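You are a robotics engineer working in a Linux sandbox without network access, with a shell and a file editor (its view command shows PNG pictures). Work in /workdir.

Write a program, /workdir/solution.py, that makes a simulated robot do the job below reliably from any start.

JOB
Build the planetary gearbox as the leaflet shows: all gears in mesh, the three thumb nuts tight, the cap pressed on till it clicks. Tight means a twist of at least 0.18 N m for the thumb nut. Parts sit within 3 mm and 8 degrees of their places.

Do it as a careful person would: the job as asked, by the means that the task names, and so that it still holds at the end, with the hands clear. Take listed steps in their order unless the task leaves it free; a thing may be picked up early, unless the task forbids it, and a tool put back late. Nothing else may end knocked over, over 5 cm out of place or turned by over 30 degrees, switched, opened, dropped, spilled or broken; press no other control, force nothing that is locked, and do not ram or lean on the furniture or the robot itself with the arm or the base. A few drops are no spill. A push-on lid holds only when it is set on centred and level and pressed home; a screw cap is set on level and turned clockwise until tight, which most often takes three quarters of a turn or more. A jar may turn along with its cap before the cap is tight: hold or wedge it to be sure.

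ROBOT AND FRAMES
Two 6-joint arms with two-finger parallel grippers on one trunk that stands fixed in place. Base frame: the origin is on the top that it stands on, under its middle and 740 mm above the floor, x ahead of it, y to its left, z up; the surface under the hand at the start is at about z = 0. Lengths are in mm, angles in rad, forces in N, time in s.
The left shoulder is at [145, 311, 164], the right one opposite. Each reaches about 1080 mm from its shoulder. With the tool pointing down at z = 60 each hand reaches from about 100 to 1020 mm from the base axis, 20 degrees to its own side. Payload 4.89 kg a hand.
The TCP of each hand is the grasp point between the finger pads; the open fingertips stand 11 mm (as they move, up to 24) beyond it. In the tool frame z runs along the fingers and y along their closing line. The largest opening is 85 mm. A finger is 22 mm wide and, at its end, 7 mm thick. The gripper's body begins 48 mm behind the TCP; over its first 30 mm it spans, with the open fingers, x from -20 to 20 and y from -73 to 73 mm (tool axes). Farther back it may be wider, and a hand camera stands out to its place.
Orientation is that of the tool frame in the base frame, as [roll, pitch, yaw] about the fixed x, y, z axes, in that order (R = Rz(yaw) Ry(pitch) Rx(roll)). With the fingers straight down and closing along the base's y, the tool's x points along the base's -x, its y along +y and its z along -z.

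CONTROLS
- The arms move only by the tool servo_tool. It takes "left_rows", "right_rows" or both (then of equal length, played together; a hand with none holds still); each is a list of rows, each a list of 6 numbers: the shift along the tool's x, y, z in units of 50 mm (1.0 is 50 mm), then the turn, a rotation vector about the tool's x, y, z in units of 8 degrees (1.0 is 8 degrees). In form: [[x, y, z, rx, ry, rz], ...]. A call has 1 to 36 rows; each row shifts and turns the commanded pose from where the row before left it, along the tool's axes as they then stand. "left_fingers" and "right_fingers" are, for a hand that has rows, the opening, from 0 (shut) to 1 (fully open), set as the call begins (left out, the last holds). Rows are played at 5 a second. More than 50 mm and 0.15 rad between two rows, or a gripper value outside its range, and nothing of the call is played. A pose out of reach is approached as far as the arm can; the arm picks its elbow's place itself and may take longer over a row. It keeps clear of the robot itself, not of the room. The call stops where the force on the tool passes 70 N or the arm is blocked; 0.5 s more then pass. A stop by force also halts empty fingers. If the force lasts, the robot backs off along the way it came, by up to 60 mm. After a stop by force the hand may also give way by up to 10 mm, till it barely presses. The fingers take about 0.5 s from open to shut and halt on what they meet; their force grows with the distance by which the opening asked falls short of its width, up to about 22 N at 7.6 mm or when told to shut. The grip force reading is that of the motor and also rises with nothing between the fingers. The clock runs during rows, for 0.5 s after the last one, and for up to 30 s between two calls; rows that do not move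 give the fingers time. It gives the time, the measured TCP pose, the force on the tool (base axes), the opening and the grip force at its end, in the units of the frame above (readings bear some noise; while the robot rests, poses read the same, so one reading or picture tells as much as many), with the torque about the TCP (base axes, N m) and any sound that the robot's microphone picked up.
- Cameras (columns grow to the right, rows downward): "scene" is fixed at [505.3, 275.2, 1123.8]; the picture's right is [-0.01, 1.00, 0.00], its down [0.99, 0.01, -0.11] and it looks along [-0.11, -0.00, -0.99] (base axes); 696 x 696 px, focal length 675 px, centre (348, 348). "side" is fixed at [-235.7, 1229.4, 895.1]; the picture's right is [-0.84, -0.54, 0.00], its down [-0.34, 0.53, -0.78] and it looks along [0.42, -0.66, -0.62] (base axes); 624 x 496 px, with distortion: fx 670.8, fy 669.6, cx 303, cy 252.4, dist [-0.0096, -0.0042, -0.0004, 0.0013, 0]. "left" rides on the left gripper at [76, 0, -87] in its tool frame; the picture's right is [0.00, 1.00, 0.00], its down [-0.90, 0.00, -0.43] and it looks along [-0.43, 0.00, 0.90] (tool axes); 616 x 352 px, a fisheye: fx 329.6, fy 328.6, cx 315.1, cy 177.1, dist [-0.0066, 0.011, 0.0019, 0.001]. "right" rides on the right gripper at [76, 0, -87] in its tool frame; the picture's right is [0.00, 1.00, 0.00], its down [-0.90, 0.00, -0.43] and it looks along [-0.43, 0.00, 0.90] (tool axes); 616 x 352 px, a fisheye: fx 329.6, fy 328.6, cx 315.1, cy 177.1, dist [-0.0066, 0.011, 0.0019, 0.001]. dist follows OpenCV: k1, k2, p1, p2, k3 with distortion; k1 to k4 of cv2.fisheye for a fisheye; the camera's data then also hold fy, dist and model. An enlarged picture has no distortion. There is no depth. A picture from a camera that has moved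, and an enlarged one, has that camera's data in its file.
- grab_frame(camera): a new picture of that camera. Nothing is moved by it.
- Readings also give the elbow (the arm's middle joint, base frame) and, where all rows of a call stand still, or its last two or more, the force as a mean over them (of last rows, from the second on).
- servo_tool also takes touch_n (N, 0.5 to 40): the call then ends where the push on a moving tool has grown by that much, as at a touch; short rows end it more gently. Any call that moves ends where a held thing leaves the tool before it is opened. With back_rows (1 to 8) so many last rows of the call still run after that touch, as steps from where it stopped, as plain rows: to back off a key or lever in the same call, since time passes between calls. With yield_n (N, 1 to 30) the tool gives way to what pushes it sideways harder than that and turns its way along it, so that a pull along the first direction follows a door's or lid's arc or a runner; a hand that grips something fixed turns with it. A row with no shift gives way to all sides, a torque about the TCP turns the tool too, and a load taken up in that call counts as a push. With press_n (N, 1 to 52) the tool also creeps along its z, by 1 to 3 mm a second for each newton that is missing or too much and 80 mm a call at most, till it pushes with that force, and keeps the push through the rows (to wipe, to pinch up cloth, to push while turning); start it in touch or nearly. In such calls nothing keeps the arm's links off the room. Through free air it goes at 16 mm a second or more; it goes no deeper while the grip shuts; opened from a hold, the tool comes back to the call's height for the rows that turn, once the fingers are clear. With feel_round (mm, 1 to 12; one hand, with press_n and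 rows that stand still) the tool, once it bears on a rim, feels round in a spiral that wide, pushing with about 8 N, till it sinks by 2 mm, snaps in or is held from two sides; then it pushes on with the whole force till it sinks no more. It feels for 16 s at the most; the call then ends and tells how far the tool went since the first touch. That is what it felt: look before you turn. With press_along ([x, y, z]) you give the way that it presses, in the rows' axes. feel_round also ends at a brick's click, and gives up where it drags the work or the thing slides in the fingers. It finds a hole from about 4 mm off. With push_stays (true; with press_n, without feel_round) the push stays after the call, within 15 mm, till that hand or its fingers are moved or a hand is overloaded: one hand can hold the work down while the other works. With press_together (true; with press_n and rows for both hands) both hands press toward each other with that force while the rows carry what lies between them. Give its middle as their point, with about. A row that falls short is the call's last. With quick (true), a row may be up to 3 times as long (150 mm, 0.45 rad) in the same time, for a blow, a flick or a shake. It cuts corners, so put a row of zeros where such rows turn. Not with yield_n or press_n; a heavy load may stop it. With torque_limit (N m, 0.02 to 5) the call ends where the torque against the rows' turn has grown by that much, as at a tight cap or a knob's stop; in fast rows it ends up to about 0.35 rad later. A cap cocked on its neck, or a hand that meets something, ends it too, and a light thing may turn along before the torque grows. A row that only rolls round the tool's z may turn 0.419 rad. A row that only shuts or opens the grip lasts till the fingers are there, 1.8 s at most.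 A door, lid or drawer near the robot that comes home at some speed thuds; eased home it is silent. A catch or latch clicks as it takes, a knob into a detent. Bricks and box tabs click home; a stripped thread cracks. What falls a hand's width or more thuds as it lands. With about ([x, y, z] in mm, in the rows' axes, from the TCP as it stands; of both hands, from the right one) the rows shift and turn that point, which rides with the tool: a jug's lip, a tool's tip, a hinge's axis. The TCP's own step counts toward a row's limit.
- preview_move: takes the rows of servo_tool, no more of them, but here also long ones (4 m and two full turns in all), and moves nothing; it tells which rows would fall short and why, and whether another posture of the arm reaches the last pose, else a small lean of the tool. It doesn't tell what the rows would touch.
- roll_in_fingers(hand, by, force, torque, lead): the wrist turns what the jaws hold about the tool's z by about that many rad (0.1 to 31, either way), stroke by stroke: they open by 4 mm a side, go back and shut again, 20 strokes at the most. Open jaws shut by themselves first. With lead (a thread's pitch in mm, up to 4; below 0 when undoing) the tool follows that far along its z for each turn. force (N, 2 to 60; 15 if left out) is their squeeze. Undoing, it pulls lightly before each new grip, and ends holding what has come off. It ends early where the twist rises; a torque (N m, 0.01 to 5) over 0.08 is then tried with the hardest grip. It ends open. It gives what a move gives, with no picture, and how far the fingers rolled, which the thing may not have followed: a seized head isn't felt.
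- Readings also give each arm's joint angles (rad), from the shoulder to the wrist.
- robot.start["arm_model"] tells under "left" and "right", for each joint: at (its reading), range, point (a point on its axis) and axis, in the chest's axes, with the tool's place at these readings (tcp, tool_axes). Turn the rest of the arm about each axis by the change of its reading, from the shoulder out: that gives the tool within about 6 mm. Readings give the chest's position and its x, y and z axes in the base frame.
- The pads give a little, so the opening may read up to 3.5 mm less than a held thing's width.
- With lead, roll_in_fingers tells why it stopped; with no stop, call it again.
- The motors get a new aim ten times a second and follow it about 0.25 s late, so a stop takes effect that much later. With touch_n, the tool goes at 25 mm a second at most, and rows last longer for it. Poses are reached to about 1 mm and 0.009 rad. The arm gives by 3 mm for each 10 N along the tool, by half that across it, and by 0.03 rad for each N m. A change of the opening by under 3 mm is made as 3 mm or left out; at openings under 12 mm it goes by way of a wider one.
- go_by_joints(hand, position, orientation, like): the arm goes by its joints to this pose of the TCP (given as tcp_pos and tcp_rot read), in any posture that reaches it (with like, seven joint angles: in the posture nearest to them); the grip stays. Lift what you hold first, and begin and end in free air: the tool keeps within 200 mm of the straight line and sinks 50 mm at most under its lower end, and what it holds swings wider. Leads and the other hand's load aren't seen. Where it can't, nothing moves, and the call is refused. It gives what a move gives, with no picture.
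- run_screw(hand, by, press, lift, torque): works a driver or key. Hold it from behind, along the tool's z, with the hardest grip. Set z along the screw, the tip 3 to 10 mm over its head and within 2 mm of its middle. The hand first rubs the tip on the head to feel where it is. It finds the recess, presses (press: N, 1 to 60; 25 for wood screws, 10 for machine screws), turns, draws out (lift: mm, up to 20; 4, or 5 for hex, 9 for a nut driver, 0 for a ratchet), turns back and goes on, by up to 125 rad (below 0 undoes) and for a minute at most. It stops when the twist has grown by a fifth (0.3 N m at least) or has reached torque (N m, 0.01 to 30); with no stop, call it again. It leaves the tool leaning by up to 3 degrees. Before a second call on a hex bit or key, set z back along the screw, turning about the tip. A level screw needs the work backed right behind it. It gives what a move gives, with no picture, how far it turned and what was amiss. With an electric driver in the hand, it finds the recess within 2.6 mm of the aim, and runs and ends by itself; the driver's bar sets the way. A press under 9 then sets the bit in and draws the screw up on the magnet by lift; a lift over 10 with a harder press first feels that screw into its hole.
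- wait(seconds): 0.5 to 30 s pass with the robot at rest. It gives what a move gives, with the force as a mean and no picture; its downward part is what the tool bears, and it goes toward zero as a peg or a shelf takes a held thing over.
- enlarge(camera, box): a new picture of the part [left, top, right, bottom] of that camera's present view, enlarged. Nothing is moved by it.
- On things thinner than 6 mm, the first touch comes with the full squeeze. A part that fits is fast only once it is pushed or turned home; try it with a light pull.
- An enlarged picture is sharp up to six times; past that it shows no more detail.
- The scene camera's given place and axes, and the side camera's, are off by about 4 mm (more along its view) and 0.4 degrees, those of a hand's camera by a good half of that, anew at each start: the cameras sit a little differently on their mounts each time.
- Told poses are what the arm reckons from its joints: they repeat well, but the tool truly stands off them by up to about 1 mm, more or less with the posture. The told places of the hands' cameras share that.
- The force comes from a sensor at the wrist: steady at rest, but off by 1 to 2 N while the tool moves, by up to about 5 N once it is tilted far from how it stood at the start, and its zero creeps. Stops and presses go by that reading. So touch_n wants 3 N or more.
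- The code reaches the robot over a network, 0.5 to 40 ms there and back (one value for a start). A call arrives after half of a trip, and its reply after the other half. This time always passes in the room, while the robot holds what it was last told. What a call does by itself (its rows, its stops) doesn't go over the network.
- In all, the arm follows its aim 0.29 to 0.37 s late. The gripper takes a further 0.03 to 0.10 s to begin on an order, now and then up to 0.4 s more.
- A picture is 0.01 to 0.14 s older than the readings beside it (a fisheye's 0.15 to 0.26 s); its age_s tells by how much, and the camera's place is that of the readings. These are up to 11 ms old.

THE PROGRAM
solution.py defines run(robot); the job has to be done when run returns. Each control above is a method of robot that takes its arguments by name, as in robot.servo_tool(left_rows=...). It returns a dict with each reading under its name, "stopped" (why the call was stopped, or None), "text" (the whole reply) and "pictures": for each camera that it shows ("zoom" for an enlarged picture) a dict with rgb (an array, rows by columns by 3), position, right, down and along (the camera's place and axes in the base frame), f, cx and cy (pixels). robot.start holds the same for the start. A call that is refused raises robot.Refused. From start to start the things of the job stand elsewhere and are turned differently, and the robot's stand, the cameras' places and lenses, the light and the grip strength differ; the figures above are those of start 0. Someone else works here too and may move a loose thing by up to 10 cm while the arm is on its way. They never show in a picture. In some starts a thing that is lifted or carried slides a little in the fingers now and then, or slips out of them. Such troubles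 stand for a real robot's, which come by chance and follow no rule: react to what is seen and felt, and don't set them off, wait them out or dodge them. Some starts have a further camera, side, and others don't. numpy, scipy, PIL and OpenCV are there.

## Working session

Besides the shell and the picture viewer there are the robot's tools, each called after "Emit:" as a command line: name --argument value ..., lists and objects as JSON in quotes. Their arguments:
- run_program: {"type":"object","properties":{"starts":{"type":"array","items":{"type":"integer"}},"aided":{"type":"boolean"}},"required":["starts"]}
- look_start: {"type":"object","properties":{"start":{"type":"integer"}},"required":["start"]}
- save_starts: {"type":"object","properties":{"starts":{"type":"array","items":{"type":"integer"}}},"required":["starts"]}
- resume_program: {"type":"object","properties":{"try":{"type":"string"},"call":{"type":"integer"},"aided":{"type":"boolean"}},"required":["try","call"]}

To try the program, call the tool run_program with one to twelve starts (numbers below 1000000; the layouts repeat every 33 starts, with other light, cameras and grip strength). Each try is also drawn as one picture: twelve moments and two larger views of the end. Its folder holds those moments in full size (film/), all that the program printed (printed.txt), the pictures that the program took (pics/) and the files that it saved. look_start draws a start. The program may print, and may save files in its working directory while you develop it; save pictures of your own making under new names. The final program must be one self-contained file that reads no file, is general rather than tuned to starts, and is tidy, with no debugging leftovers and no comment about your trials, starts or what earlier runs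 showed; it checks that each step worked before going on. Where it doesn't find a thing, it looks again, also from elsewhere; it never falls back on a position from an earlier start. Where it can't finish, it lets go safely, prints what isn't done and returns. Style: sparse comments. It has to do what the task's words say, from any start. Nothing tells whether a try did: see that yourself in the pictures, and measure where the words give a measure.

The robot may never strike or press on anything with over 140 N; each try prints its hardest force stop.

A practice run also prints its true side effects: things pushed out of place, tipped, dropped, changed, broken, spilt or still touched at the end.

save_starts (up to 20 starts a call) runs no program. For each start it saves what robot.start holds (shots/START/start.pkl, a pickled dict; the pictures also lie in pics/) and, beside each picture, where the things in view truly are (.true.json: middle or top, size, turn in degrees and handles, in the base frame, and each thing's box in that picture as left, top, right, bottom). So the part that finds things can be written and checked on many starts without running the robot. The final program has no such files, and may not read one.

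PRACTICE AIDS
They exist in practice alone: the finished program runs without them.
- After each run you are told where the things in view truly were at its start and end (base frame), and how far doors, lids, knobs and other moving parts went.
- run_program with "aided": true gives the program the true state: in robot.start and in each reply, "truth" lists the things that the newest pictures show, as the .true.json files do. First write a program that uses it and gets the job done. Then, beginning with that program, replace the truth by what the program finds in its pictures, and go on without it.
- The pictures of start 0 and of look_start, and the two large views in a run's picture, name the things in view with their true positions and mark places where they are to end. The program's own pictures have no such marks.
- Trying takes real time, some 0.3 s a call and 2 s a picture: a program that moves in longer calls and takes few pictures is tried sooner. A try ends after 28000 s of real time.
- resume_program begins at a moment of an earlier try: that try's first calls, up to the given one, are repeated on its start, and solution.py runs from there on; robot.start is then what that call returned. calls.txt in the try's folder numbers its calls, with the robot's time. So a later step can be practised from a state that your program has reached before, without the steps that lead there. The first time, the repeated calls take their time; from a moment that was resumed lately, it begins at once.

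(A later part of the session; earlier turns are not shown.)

```bash
cd /workdir && cat src/h_cell.py src/i_gearbox.py
```

```text
# ---------------------------------------------------------------- the work cell

KIT = {'base': 1, 'bearing': 2, 'output carrier': 1, 'middle carrier': 1, 'ring': 2, 'planet': 6, 'sun': 1,
       'lid': 1, 'nut': 3, 'crank': 1, 'cap': 1}
HIGH = 420
DETOURS = polar(np.array([[110], [260]]), np.arange(8) * np.pi / 4).reshape(-1, 3)
LOOKOUTS = [(690, 170, 300), (320, 140, 270), (430, 400, 270), (560, 520, 270)]
MORE_LOOKOUTS = [(400, 720, 250), (160, 790, 270), (130, 110, 220), (640, 330, 300), (480, 0, 180)]


def squeeze(gap, wanted):
    """0 while there is room to spare, 1 at contact."""
    return np.clip(1 - gap / wanted, 0, None) ** 2


def as_balls(P):
    return np.c_[P, np.zeros(len(P))]


class Cell:
    """Both arms, the cameras and what is known of the bench."""

    def __init__(self, robot):
        self.robot = robot
        self.arms = [Arm(robot, 'left'), Arm(robot, 'right')]
        self.cameras = [FixedCamera(robot, name) for name in ('scene', 'side') if name in robot.start['pictures']]
        self.things, self.strangers, self.last_seen = [], [], {}
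        self.clutter, self.surveyed = Clutter(), False

    def other(self, arm):
        return self.arms[arm is self.arms[0]]

    def named(self, name, fitted=None):
        return [thing for thing in self.things if thing.name == name and fitted in (None, thing.fitted)]

    def missing(self):
        return [name for name, count in KIT.items() if len(self.named(name)) < count]

    def lose(self, thing):
        self.things.remove(thing)
        self.last_seen[thing.name] = thing.middle

    def strain(self, arm, poses, boxes, wanted=15, spared=None, beside=None):
        """How near each pose comes to a limit or an obstacle; the other arm counts where it stands if beside."""
        posture, other = arm.posture(poses), self.other(arm).posture()
        robot = np.vstack([MAST, other.balls[0], other.hand[0]] if beside else [MAST, other.balls[0, :6]])
        total = squeeze(posture.joint_room, 20) + squeeze(posture.own_gap(boxes), 25)
        total += squeeze(posture.gap(boxes, robot) + 5, 30)
        poses, places = posture.poses, posture.poses[:, :3, 3]
        corners = np.array([corner for box in boxes for corner in itertools.product(*box.T)])
        corners = corners @ poses[:, :3, :3].transpose(0, 2, 1) + places[:, None]
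        links = posture.balls[:, 6:]
        total += squeeze(self.clutter.gap(corners).min(1) + 8, 40) + squeeze(corners[..., 2].min(1), 1)
        total += squeeze((self.clutter.gap(links[..., :3]) - links[..., 3]).min(1) + 12, 30)
        gaps = np.full(len(poses), 1e3)
        for thing in self.things:
            if thing is not spared and thing is not arm.load:
                near = np.linalg.norm(places - thing.middle, axis=1) < thing.size + 140
                gaps[near] = np.minimum(gaps[near], box_gap(poses[near], boxes, as_balls(thing.cloud)))
        tall = [thing.cloud[thing.cloud[:, 2] > 85] for thing in self.things if thing is not arm.load]
        tall = as_balls(np.vstack([np.zeros((0, 3)), *tall])[::2])
        total += squeeze(ball_gap(links[:, :4], tall) + 4, 15) + squeeze(ball_gap(posture.lower[:, :11], tall), 25)
        total += squeeze((links[..., 2] - links[..., 3]).min(1) - 30, 30)
        return total + squeeze(gaps, wanted)

    def route(self, arm, target, beside=False):
        """The cheapest way to the target, as (strain on the way, poses)."""
        start, boxes = arm.goal, arm.boxes()
        at_ends = self.strain(arm, [start, target], boxes, beside=beside)

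        def avoidable(path):
            far = np.linalg.norm(np.array(path)[:, None, :3, 3] - [start[:3, 3], target[:3, 3]], axis=2)
            unavoidable = (at_ends * np.clip(1.4 - far / 250, 0, 1)).max(1)
            return (self.strain(arm, path, boxes, beside=beside) - unavoidable).max().clip(0)

        def length(corners):
            return np.linalg.norm(np.diff(np.array(corners)[:, :3, 3], axis=0), axis=1).sum()
        level, leaning = max(start[2, 3], target[2, 3]), max(start[2, 2], target[2, 2]) > -0.98
        ways = [[start, target]]
        for z, backward in itertools.product({level, level + 50, max(level, 330), max(level, HIGH)}, {False, leaning}):
            a, b = (at_height(shifted(T, backward * (T[2, 3] - z) * T[:3, 2]), z) for T in (start, target))
            direct = arm.sweep(a, b)
            halfway = direct[len(direct) // 2]
            ways.append([start, a, b, target])
            wide = arm.foot + polar(560, (heading(a[:3, 3] - arm.foot) + heading(b[:3, 3] - arm.foot)) / 2, z)
            for shift in [wide - halfway[:3, 3], *DETOURS]:
                via = shifted(halfway, shift)
                swing = np.diff(arm.posture([halfway, via]).heading)[0]
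                ways.append([start, a, turned_about(via, via[:3, 3], UP * swing), b, target])
        best = (np.inf, np.inf, None)
        for corners in sorted(ways, key=length):
            if length(corners) / 1500 >= best[0]:
                break
            path = [T for a, b in itertools.pairwise(corners) if not np.allclose(a, b) for T in arm.sweep(a, b)]
            extra = avoidable(path or [target])
            best = min(best, (extra + length(corners) / 1500, extra, path or [target]), key=lambda way: way[0])
        return best[1:]

    def travel(self, arm, target, then=(), opening=None):
        """Goes to the target, with the other arm clear of the way and of the poses that follow."""
        if opening is not None:
            arm.opening = opening
        extra, path = self.route(arm, target)
        log('travel', arm.name, target[:3, 3], 'yaw', yaw_of(target) / DEG, 'extra', extra, len(path))  # dev
        if extra > 0.5:
            raise NoWay(f'the {arm.name} arm has no clear way')
        self.make_room(arm, [*path[::2], target, *then])
        if not arm.play(path, opening, rest=2) or np.linalg.norm(arm.pose[:3, 3] - target[:3, 3]) > 6:
            raise Trouble(f'the {arm.name} arm did not get there: {arm.stopped}')

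    def make_room(self, arm, poses):
        other, work, boxes = self.other(arm), arm.posture(poses), arm.boxes()

        def crowding(pose):
            posture = other.posture(pose)
            return squeeze(work.gap(boxes, np.vstack([posture.balls[0, 6:], posture.hand[0]])).min() + 5, 40)
        best = (crowding(other.goal), None)
        if best[0] < 0.1:
            return
        roll = wrap(yaw_of(other.goal) - other.posture().heading[0] - np.pi).clip(-1.6, 1.6)
        parks = []
        for r, bearing in itertools.product((470, 600), other.side * np.radians(np.arange(-30, 120, 12))):
            place = other.foot + polar(r, bearing, 390)
            park = downward(place, other.posture(downward(place)).heading[0] + np.pi + roll)
            cost = crowding(park) + self.strain(other, park, other.boxes())[0]
            parks.append((cost + 0.05 * abs(other.side * bearing - 0.3), park))
        for cost, park in sorted(parks, key=lambda choice: choice[0])[:8]:
            if cost < best[0]:
                extra, path = self.route(other, park, beside=True)
                best = min(best, (cost + 2 * extra, path), key=lambda choice: choice[0])
        log('park', other.name, best[0], None if best[1] is None else best[1][-1][:3, 3])  # dev
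        if best[0] > 0.7:
            raise NoWay(f'the {other.name} arm cannot make room')
        if best[1] and not other.play(best[1]):
            raise Trouble(f'the {other.name} arm could not make room: {other.stopped}')

    def scan(self, camera):
        """Takes a wide picture and brings the list of things up to date with it."""
        view = camera.look_round()
        keep('wide ' + camera.name, view)  # dev
        self.clutter.carve(view)
        for thing in [t for t in self.things if not t.fitted and t not in [arm.load for arm in self.arms]]:
            if camera in self.arms and view.covers(thing.cloud).all() and view.share('wood', thing.cloud) > 0.9:
                log('gone', thing.name, thing.place)  # dev
                self.lose(thing)
        for point, radius, colour, names in patches(view):
            tried = sum(flat_gap(point, place) < 20 and names == guess for place, guess in self.strangers)
            if tried < 2 and not any(thing.explains(view, point, colour) for thing in self.things):
                self.examine(camera, point, radius, names)

    def examine(self, camera, point, radius, names):
        size = max(SHAPES[name].radius for name in names)
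        view = camera.look(point, max(radius, size) * 1.15 + 14)
        results = [(*recognise(name, view, point, 8 + radius / 2, self.surveyed and name in self.missing()), name)
                   for name in names]
        score, pose, name = max(results, key=lambda result: result[0])
        log('examine', keep('examine', view, point=point, radius=radius, names=names, pose=pose, kind=name), camera.name, point, [(r[2], round(r[0], 2)) for r in results], pose[:3, 3], yaw_of(pose) / DEG)  # dev
        if score < least_score(name):
            self.strangers.append((point, names))
        elif all(flat_gap(twin.place, pose[:3, 3]) > twin.shape.radius + 10 for twin in self.named(name)):
            self.things.append(Thing(name, pose))
            self.clutter.forget(self.things[-1])

    def survey(self):
        for arm in self.arms:
            arm.move(at_height(arm.goal, HIGH))
        for arm in sorted(self.arms, key=lambda arm: -arm.side * arm.pose[1, 3]):
            arm.play(arm.sweep(arm.goal, self.lookout(arm, *LOOKOUTS[-1])))
        for arm in self.arms:
            for spot in LOOKOUTS:
                arm.play(arm.sweep(arm.goal, self.lookout(arm, *spot)), rest=2)
                self.scan(arm)
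        for camera in self.cameras:
            camera.align(self.named('base') + self.named('ring') + self.named('middle carrier') + self.named('sun'))
        self.scan(self.cameras[0])
        self.surveyed = True
        self.hunt(lambda: not self.missing())

    @staticmethod
    def lookout(arm, x, y, yaw):
        return downward((x, arm.side * y, HIGH), arm.side * yaw * DEG)

    def hunt(self, found):
        """Looks from one place after another until found() holds."""
        for spot, arm in itertools.product(MORE_LOOKOUTS + LOOKOUTS, self.arms):
            self.strangers.clear()
            for camera in self.cameras:
                if not found():
                    self.scan(camera)
            if found():
                return
            target = self.lookout(arm, *spot)
            if self.strain(arm, target, arm.boxes())[0] + self.route(arm, target)[0] < 0.4:
                self.travel(arm, target)
                self.scan(arm)

    def calibrate(self, arm):
        """Finds how the hand camera sits on its mount by looking at the base from several sides."""
        base = self.named('base')[0]
        keys = np.vstack([polar(50, np.arange(9) * 40 * DEG, 45), polar(60, POSTS, 108)])
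        ahead, sights = arm.posture(downward(base.place)).heading[0], []
        for roll, z, lean in [(-140, 160, (0, 0)), (-90, 170, (20, 0)), (-45, 240, (0, 0)), (0, 170, (0, 18)),
                              (45, 170, (-20, 0)), (90, 170, (0, -12)), (140, 160, (0, 0))]:
            pose = downward((*base.place[:2], z), ahead + np.pi - arm.side * roll * DEG)
            pose = turned_about(pose, base.middle + 30 * UP, pose[:3, :2] @ np.radians(lean))
            pose = min((pose, shifted(pose, 70 * UP)), key=lambda T: self.strain(arm, T, arm.boxes())[0].round(1))
            if self.strain(arm, pose, arm.boxes())[0] > 0.4:
                continue
            self.travel(arm, pose, opening=85)
            view = arm.look(base.middle + 10 * UP, 88)
            _, T = search(base.shape, view, [base.pose @ upright(yaw=k * 2 * DEG) for k in range(-2, 3)], 20)[0]
            T, score = fit(base.shape, view, T, (4, 4, 4, 0.6, 0.6, 2), reaches=(2.5, 1.6, 1, 0.6, 0.4, 0.3))
            log('calib', keep('calib', view, pose=T, kind='base'), score, T[:3, 3], rotvec(T) / DEG)  # dev
            if score > 0.3:
                sights.append((view, view.project(apply(T, keys))))
        if len(sights) < 3:
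            self.things.remove(base)
            raise Trouble('the base is not where it was seen')

        def errors(x):
            for view, _ in sights:
                view.eye, view.axes = arm.camera_at(view.tool, x[:6])
            points = apply(upright(x[6:9], x[9]), keys)
            misses = [(view.project(points) - uv).ravel() / view.scale(base.middle) for view, uv in sights]
            return np.r_[np.concatenate(misses) / 0.3, x[:3] / 3, x[3:6] / 0.3, x[8] / 0.4]
        solved = least_squares(errors, np.r_[arm.mount, base.place, yaw_of(base.pose)], loss='soft_l1')
        arm.mount, arm.calibrated = solved.x[:6], True
        base.pose = max((upright(solved.x[6:9], solved.x[9] + k * 120 * DEG) for k in range(3)), key=lambda T: sum(
            agreement(view, *view.trace(T, BOARD.points, BOARD.tangents), 1.5) for view, _ in sights))
        log('mount', arm.name, solved.x, solved.x[9] / DEG, 'rms', 0.3 * solved.fun[:-7].reshape(len(sights), -1).std(1))  # dev


# ---------------------------------------------------------------- the gearbox as built so far

HOUSING = ('base', 'bearing', 'ring', 'lid')


class Gearbox:
    """The fitted parts. Its housing is matched to pictures as one shape."""
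    radius, height, marks = 70, 109, []

    def __init__(self, cell):
        self.cell, self.parts = cell, cell.named('base')[:1]

    @property
    def pose(self):
        return self.parts[0].pose

    def move_to(self, pose):
        for part in self.parts:
            part.pose = pose @ part.seat

    def place_of(self, step):
        return apply(self.last(step.host).pose, step.at)

    def misfit(self, part, step):
        """How far the part is from being seated; the carriers turn freely, so sideways counts less."""
        off = part.place - self.place_of(step)
        return max(off[2], np.hypot(*off[:2]) / 3, tilt_of(part.pose) * 25)

    def add(self, part, step):
        place = part.place if step.name == 'planet' else self.place_of(step)
        part.pose = upright((*place[:2], self.place_of(step)[2]), yaw_of(part.pose))
        part.seat = inverse(self.pose) @ part.pose
        self.parts.append(part)

    def last(self, *names):
        return [part for part in self.parts if part.name in names][-1]

    def housing(self):
        return [part for part in self.parts if part.name in HOUSING]

    def edges(self, eye):
        points, tangents = [], []
        for part in self.housing():
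            P, along = part.shape.edges(apply(inverse(part.seat), eye))
            for other in self.housing():
                if other is not part:
                    seen = ~other.hides(apply(part.pose, P), apply(self.pose, eye))
                    P, along = P[seen], along[seen]
            points.append(apply(part.seat, P))
            tangents.append(along @ part.seat[:3, :3].T)
        return np.vstack(points), np.vstack(tangents)

    def locate(self, arm):
        """Measures where the gearbox stands, and gives the picture."""
        for radius, span, yaws in ((84, 10, range(-6, 7, 3)), (120, 35, range(-21, 22, 3)),
                                   (210, 120, range(-60, 60, 3))):
            view = arm.look(apply(self.pose, 70 * UP), radius).past(self.cell.things, *self.housing())
            level = at_height(self.pose, 0)
            _, T = search(self, view, [level @ upright(yaw=a * DEG) for a in yaws], span)[0]
            T, score = max((fit(self, view, T, (2, 2, 0.4, 0, 0, 1.5), pivot=70 * UP) for T in (level, T)),
                           key=lambda result: result[1])
            log('gearbox', keep('gearbox', view, things=[(t.name, t.pose) for t in self.cell.things], pose=T), score, T[:3, 3], yaw_of(T) / DEG, 'moved', T[:3, 3] - self.pose[:3, 3])  # dev
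            if score > 0.42:
                self.move_to(T)
                return view
        raise Trouble('the gearbox is not where it was')

    def follow_turn(self, view, ratios, step):
        """Finds how far parts have turned; ratios gives each one's turn round the main axis and its own."""
        def seat(part, angle):
            return upright(yaw=ratios[part][0] * angle) @ part.seat @ upright(yaw=ratios[part][1] * angle)
        for angles in (step * np.arange(-120, 121), step * np.arange(-8, 8.1, 0.5)):
            edges = {part: view.past(self.cell.things, part).edges(part.shape, part.pose) for part in ratios}
            edges = {part: seen for part, seen in edges.items() if len(seen[0])}
            scores = np.array([sum(len(P) * agreement(view, *view.trace(self.pose @ seat(part, a), P, along), 1)
                                   for part, (P, along) in edges.items()) for a in angles], float)
            peak = (abs(angles - angles[scores.argmax()]) < 6 * step) * (scores - 0.8 * scores.max()).clip(1e-9)
            angle = np.average(angles, weights=peak) if edges else 0.0
            log('  turn', [p.name for p in ratios][0], angle / DEG, scores.max() / (1e-9 + sum(len(e[0]) for e in edges.values())), sum(len(e[0]) for e in edges.values()))  # dev
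            for part in ratios:
                part.seat = seat(part, angle)
            self.move_to(self.pose)

    def measure(self, arm, host):
        """Looks at the gearbox and gives the true pose of the part that takes the next one."""
        view = self.locate(arm)
        if host.name in HOUSING:
            return host.pose
        riders = self.parts[self.parts.index(host):]
        if host.name == 'sun':
            self.follow_turn(view, {part: (1, 0) for part in riders if part.name in ('sun', 'crank')}, 0.25 * DEG)
        else:
            self.follow_turn(view, {host: (1, 0), **{p: (1, -3) for p in riders if p.name == 'planet'}}, 0.5 * DEG)
        T, score = fit(host.shape, view.past(self.cell.things, host), host.pose, (0.4, 0.4, 0.1, 0, 0, 0.3),
                       reaches=(0.8, 0.5, 0.3))
        log('  host', host.name, score, T[:3, 3] - host.place, wrap(yaw_of(T) - yaw_of(host.pose)) / DEG, 'c', yaw_of(host.seat) / DEG)  # dev
        return T

    def seats(self, step, host_pose=None):
        """The poses in which the part fits, and for each how far it is from the one that the leaflet shows."""
        host = self.last(step.host)
        turned = yaw_of(host.seat)
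        yaw, period = {'planet': (15 * DEG - 2 * turned, 30), 'middle carrier': (4 * turned, 30),
                       'sun': (4 * turned, 30), 'crank': (turned, 60), 'output carrier': (0, 120),
                       'ring': (0, 120), 'lid': (0, 120)}.get(step.name, (0, 15))
        yaws, fold = yaw + np.radians(np.arange(0, 360, period)), SHAPES[step.name].fold
        unlike = abs(wrap(yaws, 2 * np.pi / fold)).clip(0, 0.5) if 0 < fold <= 6 else 0 * yaws
        place = apply(host.pose if host_pose is None else host_pose, step.at)
        return np.array([upright(place, yaw_of(self.pose) + a) for a in yaws]), unlike - unlike.min()
```

```bash
cd /workdir && cat src/j_hands.py src/z_dev.py build.py ed.py off.py
```

```text
# ---------------------------------------------------------------- handling the parts

class Grip(NamedTuple):
    """Fingertips at a height of the part, on a width, for each (x, y, side of the hand camera) in spots."""
    height: float
    width: float
    spots: np.ndarray

    def tools(self, lean=0.0):
        """The tool's poses in the part's frame."""
        slant = frame(R=turn([0, lean, 0])) @ frame((-11 * np.sin(-lean), 0, 0))
        raised = 11 * abs(np.sin(lean)) * (1 - abs(np.sin(lean)))
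        return np.array([downward((x, y, self.height + raised), yaw) @ slant @ frame(-UP * tip_length(self.width))
                         for x, y, yaw in self.spots])


def all_round(step=15, first=0.0, x=0.0):
    return np.array([(x, 0, yaw) for yaw in np.radians(np.arange(first, 360, step))])


ON_WALL = np.array([(*polar(48.5, angle)[:2], angle + side * np.pi / 2) for side in (-1, 1)
                    for angle in np.add.outer(POSTS, np.radians([30, 40, 60, 80, 90])).ravel()])

# The first grip is the one for fitting; any may serve to move the part on the bench.
GRIPS = {'bearing': [Grip(2.8, 28, all_round()), Grip(1.2, 28, all_round())],
         'output carrier': [Grip(33, 12, all_round(60, 30))],
         'middle carrier': [Grip(26.3, 12, all_round(60, 30))],
         'ring': [Grip(8.8, 12.95, ON_WALL)],
         'planet': [Grip(11.3, 16, all_round()), Grip(1.5, 34.4, all_round(30))],
         'sun': [Grip(22, 11.6, all_round(30))],
         'lid': [Grip(6.8, 38, all_round())],
         'nut': [Grip(8, 24.4, all_round(45, 22.5))],
         'crank': [Grip(3, 22, all_round(180)), Grip(12, 14, all_round(x=36))],
         'cap': [Grip(2.5, 18, all_round())]}
FREE_HEIGHT = 75
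RAISE = np.outer([0, 0, 1, 0], [0, 0, 0, 1])


class Hands(Cell):
    """Picks parts up and puts them down."""

    def __init__(self, robot):
        super().__init__(robot)
        self.refused = []

    def effort(self, arm, poses, opening, thing):
        """What it takes to come down to each tool pose; about 1 where it gets too tight."""
        unlike, which = np.unique(np.round(poses, 3).reshape(-1, 4, 4) + 0.0, axis=0, return_inverse=True)
        total = np.maximum(*(self.strain(arm, unlike + z * RAISE, hand_boxes(opening), 5, thing) for z in (0, 90)))
        total += (np.hypot(*(unlike[:, :2, 3] - arm.foot[:2]).T) / 1400) ** 2 + (4 * unlike[:, 2, 1]) ** 2
        for pose in [pose for name, pose in self.refused if name == arm.name]:
            total += 2 * squeeze(np.linalg.norm((unlike - pose) * [60, 60, 60, 1], axis=(1, 2)), 120)
        return total[which].reshape(np.shape(poses)[:-2])

    def approach(self, arm, pose, by, opening=None):
        """Goes to that far above the pose, and makes sure that the arm can come down to it."""
        above = shifted(pose, UP * by)
        try:
            self.travel(arm, above, [pose], opening)
            if not arm.can_follow(straight(above, shifted(pose, -3 * UP), 15, even)):
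                raise NoWay(f'the {arm.name} arm cannot work there')
        except Trouble:
            if not arm.lost_load():
                self.refused.append((arm.name, pose))
            raise

    def hover(self, point, height, unlike=()):
        """Brings an open hand over the point to look at it, from none of the sides given; gives its arm."""
        yaws = np.arange(12) * 30 * DEG
        poses = np.array([downward((*point[:2], height), yaw) for yaw in yaws])
        cost = np.array([self.effort(arm, poses, 85, None) + np.linalg.norm(poses - arm.goal, axis=(1, 2)) / 2000
                         + sum(squeeze(abs(wrap(yaws - yaw)), 2.5) for yaw in unlike) for arm in self.arms])
        which, best = np.unravel_index(cost.argmin(), cost.shape)
        self.approach(self.arms[which], poses[best], 0, 85)
        return self.arms[which]

    def rummage(self, name, point):
        """Looks from three sides for a part near the point that may lie on other things."""
        sides = []
        top = max([thing.cloud[:, 2].max() for thing in self.things if thing.name != 'base'
                   and flat_gap(thing.place, point) < thing.size + 60] + [45])
        while len(sides) < 3 and name in self.missing():
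            arm = self.hover(point, 300 + top, sides)
            sides.append(yaw_of(arm.goal))
            view = arm.look(np.r_[point[:2], 0.6 * top], 85 + SHAPES[name].size)
            score, pose = recognise_anyhow(name, view, np.r_[point[:2], 0.6 * top], 90, self.things)
            log('rummage', keep('rummage', view, kind=name, pose=pose, point=np.r_[point[:2], 0.6 * top], things=[(t.name, t.pose) for t in self.things]), name, score, pose[:3, 3], tilt_of(pose) / DEG)  # dev
            if score > least_score(name):
                self.things.append(Thing(name, pose))

    def locate(self, arm, thing, span):
        """Measures the pose of a loose thing; forgets the thing if it is not there."""
        view = arm.look(thing.middle, thing.size + span).past(self.things, thing)
        shape, spin = thing.shape, 4 * bool(thing.shape.fold)
        T, score = match(shape, view, [thing.pose], span)
        if score < 0.6:
            _, again = recognise(thing.name, view, thing.middle, span + 10, may_lie=True)
            T, score = max((T, score), match(shape, view, [again], 4), key=lambda result: result[1])
        middle = view.on_plane(view.project(apply(T, UP * shape.height / 2)), shape.height / 2)
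        flat, flat_score = fit(shape, view, upright(middle * [1, 1, 0], yaw_of(T)), (2, 2, 0.4, 0, 0, spin))
        log('locate', keep('locate', view, kind=thing.name, pose=flat), thing.name, score, flat_score, 'moved', flat[:3, 3] - thing.place, 'free z', T[2, 3], 'tilt', tilt_of(T) / DEG, flat[:3, 3], yaw_of(flat) / DEG)  # dev
        if max(score, flat_score) < least_score(thing.name):
            self.lose(thing)
            raise Trouble(f'the {thing.name} is not where it was seen')
        lies_flat = flat_score > score - 0.04 or (abs(T[2, 3]) < 2.5 and tilt_of(T) < 2 * DEG)
        thing.pose = flat if lies_flat else T

    def grasp(self, arm, thing, grip, tool):
        """Shuts the fingers on the thing, with the tool at this pose in its frame."""
        top = thing.cloud[:, 2].max()
        tips = apply(thing.pose @ tool, UP * tip_length(grip.width))[2]
        self.approach(arm, thing.pose @ tool, max(FREE_HEIGHT, top + 30) - tips, grip.width + 13)
        self.scan(arm)
        if thing not in self.things:
            raise Trouble(f'the {thing.name} has been moved')
        for span, by in ((22, top + 10 - tips), (9, 0)):
            before = thing.pose @ tool
            self.locate(arm, thing, span)
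            turns = [upright(yaw=a) for a in np.linspace(0, 2 * np.pi, thing.shape.fold or 72, endpoint=False)]
            thing.pose = min(thing.pose @ turns, key=lambda T: np.linalg.norm((T @ tool - before)[:3, :3]))
            if np.linalg.norm((thing.pose @ tool - before) * [40, 40, 40, 1]) > 15:
                raise Trouble(f'the {thing.name} has been moved')
            target = shifted(thing.pose @ tool, UP * by)
            over = at_height(target, arm.goal[2, 3] - 2)
            if not arm.play(straight(arm.goal, over, 5, even) + straight(over, target, 4, even), rest=2, touch_n=6):
                raise Trouble(f'the fingers met something at the {thing.name}')
        arm.play([arm.goal], 0, rest=3)
        if not -3.8 < arm.width - grip.width < 1.5:
            arm.play([arm.goal], max(grip.width, arm.width) + 13, rest=2)
            raise Trouble(f'the fingers missed the {thing.name}')
        hold = inverse(arm.pose) @ thing.pose
        hold[1, 3] = inverse(tool)[1, 3]
        arm.load, arm.hold, arm.gripped = thing, hold, grip.width

    def pick(self, arm, thing, grip, tool):
        self.grasp(arm, thing, grip, tool)
        free, high = shifted(arm.goal, UP * 14), shifted(arm.goal, UP * FREE_HEIGHT)
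        if not arm.play(straight(arm.goal, free, 5, even) + straight(free, high, 16), rest=2):
            raise Trouble(f'the {thing.name} could not be lifted: {arm.stopped}')
        self.check_hold(arm)

    def check_hold(self, arm):
        """Measures how the load sits in the fingers."""
        thing = arm.load
        view = arm.look(thing.middle, thing.size + 7)
        shape, prior, axes = thing.shape, view.tool @ arm.hold, view.tool[:3, :3]
        pivot, spin = apply(inverse(arm.hold), UP * 20), bool(shape.fold)
        T, score = fit(shape, view, prior, (0.8, 0.4, 0.3, 0.3, 0.7, 3 * spin), axes, pivot=pivot)
        guesses = [turned_about(shifted(prior, axes[:, 2] * z), apply(prior, pivot), axes[:, 1] * lean * DEG) @ turned
                   for z in (0, 4) for lean in (-12, -6, 0, 6, 12) for turned in nearby_turns(shape, 0.12)]
        slid, better = fit(shape, view, search(shape, view, guesses, 6, coloured=False)[0][1],
                           (5, 0.5, 5, 1, 8, 6 * spin), axes, prior=prior, pivot=pivot)
        log('hold', keep('hold', view, kind=thing.name, pose=T, prior=prior, width=arm.width), thing.name, score, better, *[np.r_[(apply(X, pivot) - apply(prior, pivot)) @ axes, rotvec(X @ inverse(prior)) @ axes / DEG] for X in (T, slid)])  # dev
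        if max(score, better) < 0.3 or arm.width < arm.gripped - 3.8:
            raise BadHold(f'the {thing.name} does not sit in the fingers as it did')
        thing.pose = slid if better > score + 0.05 else T
        arm.hold = inverse(view.tool) @ thing.pose

    def let_go(self, arm, rise):
        thing = arm.load
        thing.pose, arm.load = arm.pose @ arm.hold, None
        arm.play([arm.goal], arm.gripped + 6.5, rest=3)
        clear = shifted(arm.goal, UP * min(rise, 24))
        arm.play(straight(arm.goal, clear, 6, even) + straight(clear, shifted(arm.goal, UP * rise)), rest=2)

    def free_spots(self, thing, arms):
        """Places on the bench with room for the thing, which these arms reach with ease."""
        spots = np.mgrid[150:600:25, -550:551:25, 0:1].reshape(3, -1).T.astype(float)
        cost = 2 * squeeze(self.clutter.gap(spots + 20 * UP) - thing.size, 160)
        for other in self.things:
            if other is not thing:
                size = BOARD.radius if other.fitted else other.size
                cost += 2 * squeeze(np.hypot(*(spots - other.middle).T[:2]) - size - thing.size, 40)
        for arm in arms:
            poses = [downward(spot + 25 * UP, heading(spot - arm.foot) - arm.side * np.pi / 2) for spot in spots]
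            cost += self.strain(arm, poses, hand_boxes(30), 5, thing)
            cost += squeeze(np.linalg.norm(spots - arm.foot, axis=1) - 240, 120)
        cost += np.linalg.norm(spots - thing.place, axis=1) / 4000
        best = np.argsort(cost)[:24:2]
        return spots[best], cost[best]

    def put_down(self, arm, fitter):
        """Sets the load upright on a free spot of the bench, where the fitter can take it."""
        thing, grip = arm.load, GRIPS[arm.load.name][0]
        spots, cost = self.free_spots(thing, {arm, fitter})
        poses = np.array([[upright(spot, yaw) for yaw in np.arange(12) * 30 * DEG] for spot in spots])
        tools = poses @ inverse(arm.hold)
        cost = cost[:, None] + self.effort(arm, tools, arm.gripped + 7, thing)
        cost += self.effort(fitter, poses[:, :, None] @ grip.tools(), grip.width + 13, thing).min(2)
        target = tools[np.unravel_index(cost.argmin(), cost.shape)]
        log('put down', thing.name, cost.min(), target[:3, 3])  # dev
        self.approach(arm, target, FREE_HEIGHT)
        arm.move(shifted(target, UP * 12), 5, touch_n=6)
        arm.move(shifted(target, -UP * 0.8), 1.5, touch_n=4)
        self.let_go(arm, FREE_HEIGHT)


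import sys, time, pickle, os
np.set_printoptions(precision=2, suppress=True, linewidth=220)
_LOG = []
def log(*a):
    if not _LOG: _LOG.extend([sys.stdout if os.environ.get('OFFLINE') else open('log.txt', 'w'), time.time()])
    print('%5.0f' % (time.time() - _LOG[1]), *[round(float(x), 2) if isinstance(x, (float, np.floating)) else x for x in a], file=_LOG[0], flush=True)
def extra(text):
    return ' | '.join(l for l in text.split('\n') if not l.startswith(('left_', 'right_', 'chest', 'head pan', 'left joints', 'right joints', 'clock')))[:420]
_KEEP = [0]
def keep(name, view, **k):
    if os.environ.get('OFFLINE'): return
    _KEEP[0] += 1
    with open('views.pkl', 'ab') as f:
        pickle.dump(dict(k, n=_KEEP[0], name=name, jpg=cv2.imencode('.png', view.rgb)[1].tobytes(), eye=view.eye, axes=view.axes, f=view.f, middle=view.middle, tool=view.tool, wood=view.wood), f)
    return _KEEP[0]
RESUME = None
class Counted:
    def __init__(self, robot):
        self.robot, self.n, self.Refused, self.start, self.now = robot, 0, robot.Refused, robot.start, robot.start
        if RESUME:
            import base64, zlib
            self.saved = pickle.loads(zlib.decompress(base64.b85decode(RESUME))); self.start = self.saved['start']; self.n = self.saved['n']
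    def __getattr__(self, k):
        def call(**a):
            self.n += 1
            return getattr(self.robot, k)(**a)
        return call
def checkpoint(job, done):
    log('=== STEP', done, STEPS[done].name, 'call', job.robot.n)
    if os.environ.get('OFFLINE'): return
    start = dict(job.robot.start); start['pictures'] = {k: dict(p, rgb=0 * p['rgb'] + 100) for k, p in start['pictures'].items()}
    d = dict(done=done, n=job.robot.n, start=start, things=[(t.name, t.pose, t.seat) for t in job.things], parts=[job.things.index(p) for p in job.gearbox.parts], filled=job.clutter.filled, refused=job.refused,
             arms=[{k: v for k, v in vars(a).items() if k not in ('robot', 'lens', 'load')} for a in job.arms], wood=[c.wood for c in job.cameras])
    import zlib
    with open('states.pkl', 'ab') as f: pickle.dump((done, d['n'], zlib.compress(pickle.dumps(d))), f)
def restore(job):
    if not RESUME: return 0
    d = job.robot.saved
    for name, pose, seat in d['things']:
        job.things.append(Thing(name, pose)); job.things[-1].seat = seat
    job.gearbox = Gearbox(job); job.gearbox.parts = [job.things[i] for i in d['parts']]
    job.clutter.filled, job.refused, job.surveyed = d['filled'], d['refused'], True
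    for a, v in zip(job.arms, d['arms']): vars(a).update(v); a.read(job.robot.now)
    for c, w in zip(job.cameras, d['wood']): c.wood = w
    return d['done']
_SAB = {}
def sabotage(job, arm, step):
    if not SABOTAGE: return
    k = [i for i, s in enumerate(STEPS) if s is step][0]
    if not _SAB:
        _SAB['rng'] = np.random.default_rng(int(abs(job.robot.start['left_tcp_pos'][0]) * 10) + SABOTAGE)
        _SAB['first'] = _SAB['rng'].choice([0, 1, 2, 3, 5, 6, 8, 10, 11, 13, 15, 17])
    rng = _SAB['rng']
    if k in _SAB or k < _SAB['first'] or (k > _SAB['first'] and rng.random() < 0.4): _SAB[k] = 0; return
    _SAB[k] = 1
    p = job.gearbox.pose[:3, 3] + polar(85 * np.sqrt(rng.random()), rng.random() * 6.28) - arm.load.middle
    p = p * [1, 1, 0] * (rng.random() > 0.2)
    log('SABOTAGE', p)
    arm.move(shifted(arm.goal, p), 15, rest=1)
    arm.play([arm.goal], arm.gripped + 8, rest=3)
    arm.move(shifted(arm.goal, 25 * UP))
    arm.play([arm.goal], 0, rest=3)
    raise Trouble('dropped on purpose')
SABOTAGE = 0
import glob,sys,re
final='final' in sys.argv
s=''.join(open(f).read() for f in sorted(glob.glob('/workdir/src/*.py')) if not (final and 'z_dev' in f))
if final: s=''.join(l for l in s.splitlines(True) if not l.rstrip().endswith('# dev'))
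for a in sys.argv[1:]:
    if a.endswith('.py'): s+='\n\n'+open(a).read()
for a in sys.argv[1:]:
    if '@' in a:
        import pickle,base64
        r,k=a.split('@'); f=open(f'/workdir/runs/{r}/states.pkl','rb')
        while True:
            done,n,blob=pickle.load(f)
            if done==int(k): break
        s+='\nRESUME = %r\n'%base64.b85encode(blob); print('resume at call',n)
if 'sab' in ' '.join(sys.argv): s=s.replace('SABOTAGE = 0','SABOTAGE = '+[a for a in sys.argv if a.startswith('sab')][0][3:])
compile(s,'solution.py','exec')
open('/workdir/solution.py','w').write(s); print(len(s.splitlines()),'lines')
def sub(f,a,b):
    import glob
    f=glob.glob('/workdir/src/'+f+'*.py')[0]
    s=open(f).read(); assert s.count(a)==1,(f,s.count(a),a); open(f,'w').write(s.replace(a,b))
import os,glob,json
os.environ['OFFLINE']='1'
exec(''.join(open(f).read() for f in sorted(glob.glob('/workdir/src/*.py'))))
from PIL import Image, ImageDraw
def records(run):
    out=[]
    with open(glob.glob(f'/workdir/runs/{run}/views.pkl')[0],'rb') as f:
        while True:
            try: out.append(pickle.load(f))
            except Exception: return out
def mkview(d):
    v=View(dict(rgb=cv2.imdecode(np.frombuffer(d['jpg'],'u1'),1),f=d['f'],cx=d['middle'][0],cy=d['middle'][1]),d['eye'],d['axes']); v.tool=d['tool']; v.d=d; v.wood=d.get('wood'); v.name=d['name']
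    return v
def views(run): return [mkview(d) for d in records(run)]
NAMES={'gearbox base':('base',(0,-5.3)),'ring gear':('ring',(0,-6.75)),'output carrier':('output carrier',(0,7.5)),'middle carrier':('middle carrier',(0,7.5)),'planet gear':('planet',(0,0)),'sun gear':('sun',(0,0)),'gearbox lid':('lid',(0,-6.75)),'ball bearing':('bearing',(0,0)),'gearbox crank':('crank',(-16,0))}
def truth(s):
    th={}
    for f in glob.glob(f'/workdir/shots/{s%33}/pics/*.true.json'):
        for t in json.load(open(f))['things']:
            k,o=NAMES[t['name']]; th[k,tuple(t['centre'])]=(k,upright((*t['centre'][:2],t['foot_top_z'][0]),t['yaw']*DEG)@frame((*o,0)))
    return list(th.values())
def show(ims,cols=4,size=None,out='view/m.png',labels=None):
    ims=[Image.fromarray(np.asarray(i)) if not isinstance(i,Image.Image) else i for i in ims]
    if size: ims=[i.resize((int(i.width*size/max(i.size)),int(i.height*size/max(i.size))),Image.LANCZOS) for i in ims]
    w=max(i.width for i in ims);h=max(i.height for i in ims); cols=min(cols,len(ims))
    W=Image.new('RGB',(w*cols,h*((len(ims)+cols-1)//cols)))
    for k,i in enumerate(ims):
        i=i.convert('RGB')
        if labels: ImageDraw.Draw(i).text((3,3),str(labels[k]),fill='magenta',font_size=15,stroke_width=1,stroke_fill='black')
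        W.paste(i,(w*(k%cols),h*(k//cols)))
    W.save('/workdir/'+out)
def overlay(v,*items):
    im=v.rgb.copy()
    for kind,T in items:
        for u in v.project(apply(T,v.edges(SHAPES[kind],T)[0])): cv2.circle(im,(int(u[0]*8-4),int(u[1]*8-4)),10,(0,255,255),-1,cv2.LINE_AA,3)
    return im
import zlib
class Fake:
    class Refused(Exception): pass
def job_at(run,k):
    global RESUME
    f=open(f'/workdir/runs/{run}/states.pkl','rb')
    while True:
        done,n,blob=pickle.load(f)
        if done==k: break
    r=Fake(); r.saved=pickle.loads(zlib.decompress(blob)); r.start=r.now=r.saved['start']
    j=Job(r); RESUME=1; restore(j); RESUME=None
    for a in j.arms: a.pose=a.goal
    return j
def cmap(j):
    j.clutter.gap(np.zeros((1,3))); s=j.clutter.field<=0
    h=(s*np.arange(1,31)).max(2); im=cv2.applyColorMap((h*11).clip(0,255).astype('u1'),cv2.COLORMAP_JET)[...,::-1].copy(); im[h==0]=30
    im=cv2.resize(im,None,fx=5,fy=5,interpolation=cv2.INTER_NEAREST)
    def px(p): return (int((p[1]+1120)/14*5+2),int((p[0]+80)/14*5+2))
    for t in j.things: cv2.circle(im,px(t.place),int(t.shape.radius/14*5),(255,255,255),1)
    for a in j.arms: cv2.circle(im,px(a.foot),27,(255,0,255),1)
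    return im[::-1,::-1].copy()
```

```bash
cd /workdir && cat src/k_job.py
```

```text
# ---------------------------------------------------------------- the job

class Step(NamedTuple):
    """A part goes to a place in its host's frame, and first meets something that far above it."""
    name: str
    host: str
    at: np.ndarray
    entry: float


STEPS = [Step('bearing', 'base', 38.4 * UP, 5),
         Step('output carrier', 'base', 21.5 * UP, 25),
         Step('ring', 'base', 45.8 * UP, 62.6),
         *[Step('planet', 'output carrier', pin, 17.4) for pin in polar(29.8, PINS, 30.5)],
         Step('middle carrier', 'output carrier', 30.5 * UP, 15.1),
         Step('ring', 'base', 70 * UP, 38.4),
         *[Step('planet', 'middle carrier', pin, 17.4) for pin in polar(29.8, PINS, 23.8)],
         Step('sun', 'middle carrier', 23.8 * UP, 15.1),
         Step('lid', 'base', 94.2 * UP, 38),
         Step('bearing', 'lid', 10 * UP, 28),
         *[Step('nut', 'base', post, 9.6) for post in polar(60, POSTS, 99)],
         Step('crank', 'sun', 36.2 * UP, 20),
         Step('cap', 'sun', 48.2 * UP, 8)]
LET_GO_ABOVE = {'bearing': 2.9, 'planet': 2, 'nut': 7.5, 'cap': 2.5}
PRESS = {'bearing': [12], 'cap': [30, 45]}
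TOO_TIGHT, SEATED = 1.0, 2.3
LOBE, PITCH, FREE_TURN, TORQUE = np.pi / 4, 1 / (2 * np.pi), 10.5 * np.pi, 0.3


class Job(Hands):
    def __init__(self, robot):
        super().__init__(robot)
        self.gearbox = None

    def prepare(self):
        self.hunt(lambda: self.named('base'))
        if not self.named('base'):
            raise Trouble('the base was not found')
        for arm in self.arms:
            if not arm.calibrated:
                self.calibrate(arm)
        self.gearbox = Gearbox(self)

    def find(self, name):
        """Makes sure that all parts of this name are known, and gives the loose ones that are to be taken first."""
        for camera in self.cameras:
            if name in self.missing():
                self.scan(camera)
        if name in self.last_seen:
            centre, last = self.gearbox.pose[:3, 3], self.last_seen[name]
            for point in [centre] * (flat_gap(last, centre) < 150) + [last] * (flat_gap(last, centre) > 40):
                self.rummage(name, point)
        self.hunt(lambda: name not in self.missing())
        if name in self.missing():
            raise Hopeless(f'a {name} was not found')
        loose = self.named(name, False)
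        return [thing for thing in loose if flat_gap(thing.middle, self.gearbox.pose[:3, 3]) < 90] or loose

    def fetch(self, step, moves_left=2):
        """Takes a part for the step so that it can be fitted, and gives the arm that holds it."""
        loose = self.find(step.name)
        grip, (seats, unlike) = GRIPS[step.name][0], self.gearbox.seats(step)
        tools, choices = grip.tools(), []
        fitting = {arm: (self.effort(arm, seats[:, None] @ tools + 4 * RAISE, grip.width + 6.5, None)
                         + unlike[:, None]).min(0) for arm in self.arms}
        unavoidable = min(cost.min() for cost in fitting.values())
        for arm, thing in itertools.product(self.arms, loose):
            cost = self.effort(arm, thing.pose @ tools, grip.width + 13, thing) + fitting[arm] - unavoidable
            choices.append((cost.min(), arm, thing, tools[cost.argmin()]))
        cost, arm, thing, tool = min(choices, key=lambda choice: choice[0])
        log('fetch', step.name, arm.name, thing.place, 'cost', cost, 'unavoidable', unavoidable, [round(c[0], 2) for c in choices])  # dev
        if cost > TOO_TIGHT and moves_left:
            self.bring_out(thing, min(self.arms, key=lambda arm: fitting[arm].min()))
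            return self.fetch(step, moves_left - 1)
        self.pick(arm, thing, grip, tool)
        return arm

    def easiest_grip(self, thing, grip, tools):
        """Which arm takes the thing most easily, and with which of the tool poses, as (effort, arm, pose)."""
        cost = np.array([self.effort(arm, thing.pose @ tools, grip.width + 13, thing) for arm in self.arms])
        which, best = np.unravel_index(cost.argmin(), cost.shape)
        return cost.min(), self.arms[which], tools[best]

    def bring_out(self, thing, fitter):
        """Takes a part from where or how it cannot be taken for fitting, and stands it on a free spot."""
        choices = []
        for grip, lean in itertools.product(GRIPS[thing.name], np.radians(np.arange(-48, 49, 16))):
            cost, arm, tool = self.easiest_grip(thing, grip, grip.tools(lean))
            choices.append((cost + 0.6 * lean ** 2, arm, grip, tool))
        cost, arm, grip, tool = min(choices, key=lambda choice: choice[0])
        log('bring out', thing.name, arm.name, cost, lean_of(tool) / DEG)  # dev
        if cost > 3 * TOO_TIGHT:
            raise Hopeless(f'a {thing.name} cannot be taken where it lies')
        self.pick(arm, thing, grip, tool)
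        self.put_down(arm, fitter)

    def aim(self, arm, step):
        """Brings the load over its seat, and gives the tool's pose with the load seated."""
        seats, unlike = self.gearbox.seats(step)
        tools = seats @ inverse(arm.hold)
        best = (self.effort(arm, tools + 4 * RAISE, arm.gripped + 6.5, arm.load) + unlike).argmin()
        top = max(part.cloud[:, 2].max() for part in self.gearbox.parts)
        self.approach(arm, tools[best], max(step.entry + 40, top + 16 - seats[best][2, 3]))
        if step.name == 'crank':
            arm.move(shifted(arm.goal, 26 * arm.goal[:3, 1]), 9, rest=2)
        sabotage(self, arm, step)  # dev
        self.check_hold(arm)
        seats, _ = self.gearbox.seats(step, self.gearbox.measure(arm, self.gearbox.last(step.host)))
        target = min(seats @ inverse(arm.hold), key=lambda T: np.linalg.norm((T - tools[best])[:3, :3]))
        if flat_gap(target[:3, 3], tools[best][:3, 3]) > 15:
            raise Trouble(f'the place of the {step.name} has moved')
        return target

    def lower(self, arm, target, entry, force=9):
        """Feels the load down to the target, and rocks it where it catches; tells whether it got there."""
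        axis = apply(target @ arm.hold, 0 * UP)
        twist = min(6 * DEG, 1.4 / arm.load.shape.radius) * bool(arm.load.shape.fold)
        arm.play(straight(arm.goal, at_height(target, arm.goal[2, 3] - 3), 5, even)
                 + straight(at_height(target, arm.goal[2, 3] - 3), shifted(target, UP * (entry + 5)), 12, even))
        for reach in (0, 0.8, 1.2, 1.8):
            if arm.width < arm.gripped - 5:
                break
            if reach:
                here = at_height(target, arm.goal[2, 3])
                arm.press([shifted(turned_about(here, axis, UP * twist * np.sin(1.5 * a)), polar(reach, a))
                           for a in np.arange(1, 17) * np.pi / 4] + [here], 4)
            arm.move(shifted(target, -0.8 * UP), 2, touch_n=force)
            log('  lower', reach, 'left', arm.pose[:3, 3] - target[:3, 3])  # dev
            if arm.pose[2, 3] - target[2, 3] < 1:
                return True
        return False

    def inspect(self, arm, thing, step):
        """Looks at a part that has been let go of, and gives how far it stands above its seat."""
        within = inverse(self.gearbox.pose) @ thing.pose
        view = self.gearbox.locate(arm)
        thing.pose = self.gearbox.pose @ within
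        if thing.size < 50:
            view = arm.look(thing.middle, thing.size + 14)
        seated = at_height(thing.pose, self.gearbox.place_of(step)[2])
        guesses = [shifted(seated, UP * z) for z in np.arange(0, step.entry + 4, 5)]
        T, score = match(thing.shape, view.past(self.things, thing), guesses, 6)
        log('inspect', keep('inspect', view, kind=thing.name, pose=T), thing.name, score, T[:3, 3] - self.gearbox.place_of(step), tilt_of(T) / DEG)  # dev
        if score < 0.38:
            self.lose(thing)
            raise Trouble(f'the {thing.name} is not where it was put')
        thing.pose = T
        return self.gearbox.misfit(thing, step)

    def push(self, arm, point, opening, force):
        """Pushes down at the point with the fingertips."""
        target = downward(point + UP * tip_length(opening), yaw_of(arm.goal))
        arm.move(shifted(target, UP * 25), opening=opening, rest=3)
        arm.move(shifted(target, UP * 8), 5, touch_n=6)
        arm.move(shifted(target, -UP * 4), 1.5, touch_n=5)
        arm.press([arm.goal] * 6, force)
        log('  pushed', arm.pose[:3, 3] - target[:3, 3], arm.sounds)  # dev
        arm.move(shifted(target, UP * 45), rest=2)

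    def stroke_range(self, arm):
        """How far the wrist can turn back and on, in whole lobes of the nut."""
        ends = []
        for way in (-1, 1):
            angles = way * LOBE * np.arange(25) / 3
            strain = self.strain(arm, [arm.goal @ upright(yaw=a) for a in angles], hand_boxes(34), 5)
            fine = np.logical_and.accumulate(strain < max(strain[0], 0.3) + 0.3)
            ends.append(angles[fine][::3][-1])
        return ends

    def tighten(self, arm):
        """Turns the nut stroke by stroke until it is tight, bearing down so that the base does not turn along."""
        start, (back, on) = arm.goal, self.stroke_range(arm)
        log('range', back / DEG, on / DEG)  # dev
        angle, turned = 0.0, 0.0

        def turning(a, b, rate=0.4, deeper=0.0):
            return [start @ upright(UP * (PITCH * turned + deeper + PITCH * t * max(b - a, 0)), a + t * (b - a))
                    for t in np.r_[0, even(int(abs(b - a) / rate) + 1)]]
        while turned < FREE_TURN + 4 * np.pi and on > back:
            quick = turned < FREE_TURN - 0.1
            end = min(on, angle + FREE_TURN - turned) if quick else on
            stroke = turning(angle, end, 0.4, 1) if quick else turning(angle, end, 0.12, 3)
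            if end > angle and not arm.play(stroke, torque_limit=TORQUE):
                break
            log('  stroke', turned + end - angle, arm.torque)  # dev
            turned, angle = turned + end - angle, back
            arm.play(turning(end, end), arm.gripped + 8.5, rest=1)
            arm.play(turning(end, back))
            arm.play([arm.goal], 0, rest=1)
        log('  stroke end', turned + wrap(yaw_of(start) - yaw_of(arm.pose) - angle - 3) + 3, arm.torque, arm.force, arm.width, arm.stopped)  # dev
        arm.play([shifted(arm.goal, 2 * UP)])
        for _ in range(3):
            arm.roll(by=0.7, torque=0.23)
            log('  roll', arm.pose[:3, 3], yaw_of(arm.pose) / DEG, arm.stopped, extra(arm.text))  # dev
            arm.load.fast = 'torque asked' in (arm.stopped or '')
            if arm.load.fast:
                break

    def insert(self, step):
        """Sets a part on its seat; gives the arm that hovers over it, and the part."""
        arm = next((arm for arm in self.arms if arm.load), None) or self.fetch(step)
        thing, target = arm.load, self.aim(arm, step)
        arm.sounds, short = '', LET_GO_ABOVE.get(step.name, 0)
        if not self.lower(arm, shifted(target, UP * short), step.entry - short):
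            raise Trouble(f'the {step.name} did not go in')
        if step.name == 'nut':
            arm.move(target, 1, touch_n=4)
            log('  nut on', arm.pose[:3, 3] - target[:3, 3])  # dev
            self.tighten(arm)
        self.let_go(arm, 50)
        return arm, thing

    def resume(self, step):
        """Goes on with a part that already stands at its seat, if there is one."""
        for thing in [] if any(arm.load for arm in self.arms) else self.find(step.name):
            misfit = self.gearbox.misfit(thing, step)
            if step.name == 'nut' and misfit < 7.5 and not (thing.fast and misfit < SEATED):
                grip = GRIPS['nut'][0]
                arm, tool = self.easiest_grip(thing, grip, grip.tools())[1:]
                self.grasp(arm, thing, grip, tool)
                self.tighten(arm)
                self.let_go(arm, 50)
                return arm, thing
            if misfit < SEATED + 2 * (step.name in PRESS):
                return self.hover(thing.place, thing.middle[2] + 100), thing
        return None

    def fit_part(self, step):
        arm, thing = self.resume(step) or self.insert(step)
        misfit = self.inspect(arm, thing, step)
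        for force in PRESS.get(step.name, []):
            if not thing.fast and misfit < 6:
                top = self.gearbox.place_of(step) + UP * thing.shape.height
                self.push(arm, top, 15 * (step.host == 'lid'), force)
                thing.fast = 'snap' in arm.sounds
                misfit = self.inspect(arm, thing, step)
        if misfit > SEATED or (step.name in ('nut', 'cap') and not thing.fast):
            raise Trouble(f'the {step.name} is not seated')
        self.gearbox.add(thing, step)

    def recover(self, unload):
        """Lifts the hands clear, and notes a lost load or puts a doubtful one down."""
        for arm in self.arms:
            if arm.goal[2, 3] < 190:
                arm.move(at_height(arm.goal, min(arm.goal[2, 3] + 90, 200)), 9, rest=2)
            if arm.lost_load():
                self.lose(arm.load)
                arm.load = None
                self.scan(self.hover(arm.pose[:3, 3], 330))
            if arm.load and unload:
                self.put_down(arm, arm)

    def attempt(self, task, *arguments):
        """Does the task, and begins it again after each trouble for as long as that makes sense."""
        mishaps, trouble = 0, None
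        while mishaps < 12:
            try:
                if trouble and not isinstance(trouble, NoWay):
                    self.recover(isinstance(trouble, BadHold) or int(mishaps) % 3 == 2)
                return task(*arguments)
            except (Trouble, self.robot.Refused) as error:
                log('TROUBLE', error)  # dev
                trouble = error
                mishaps += 0.25 if isinstance(trouble, NoWay) else 1
        raise Hopeless(trouble)

    def retire(self):
        self.recover(unload=True)
        for arm in self.arms:
            if arm.goal[2, 3] < 250:
                self.travel(arm, at_height(arm.goal, 260))


def run(robot):
    if robot.start['clock'] > 5 and 'probe' in globals(): return probe(robot)  # dev
    robot = Counted(robot)  # dev
    job, done = Job(robot), 0
    try:
        done = restore(job)  # dev
        if not done:  # dev
            job.attempt(job.survey)
            job.attempt(job.prepare)
        for step in STEPS[done:]:
            checkpoint(job, done)  # dev
            job.attempt(job.fit_part, step)
            done += 1
    except Hopeless as reason:
        print(f'Stopped because {reason}. Not fitted:', ', '.join(step.name for step in STEPS[done:]))
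    try:
        job.attempt(job.retire)
    except Hopeless as reason:
        print(f'The hands are not clear because {reason}.')
```

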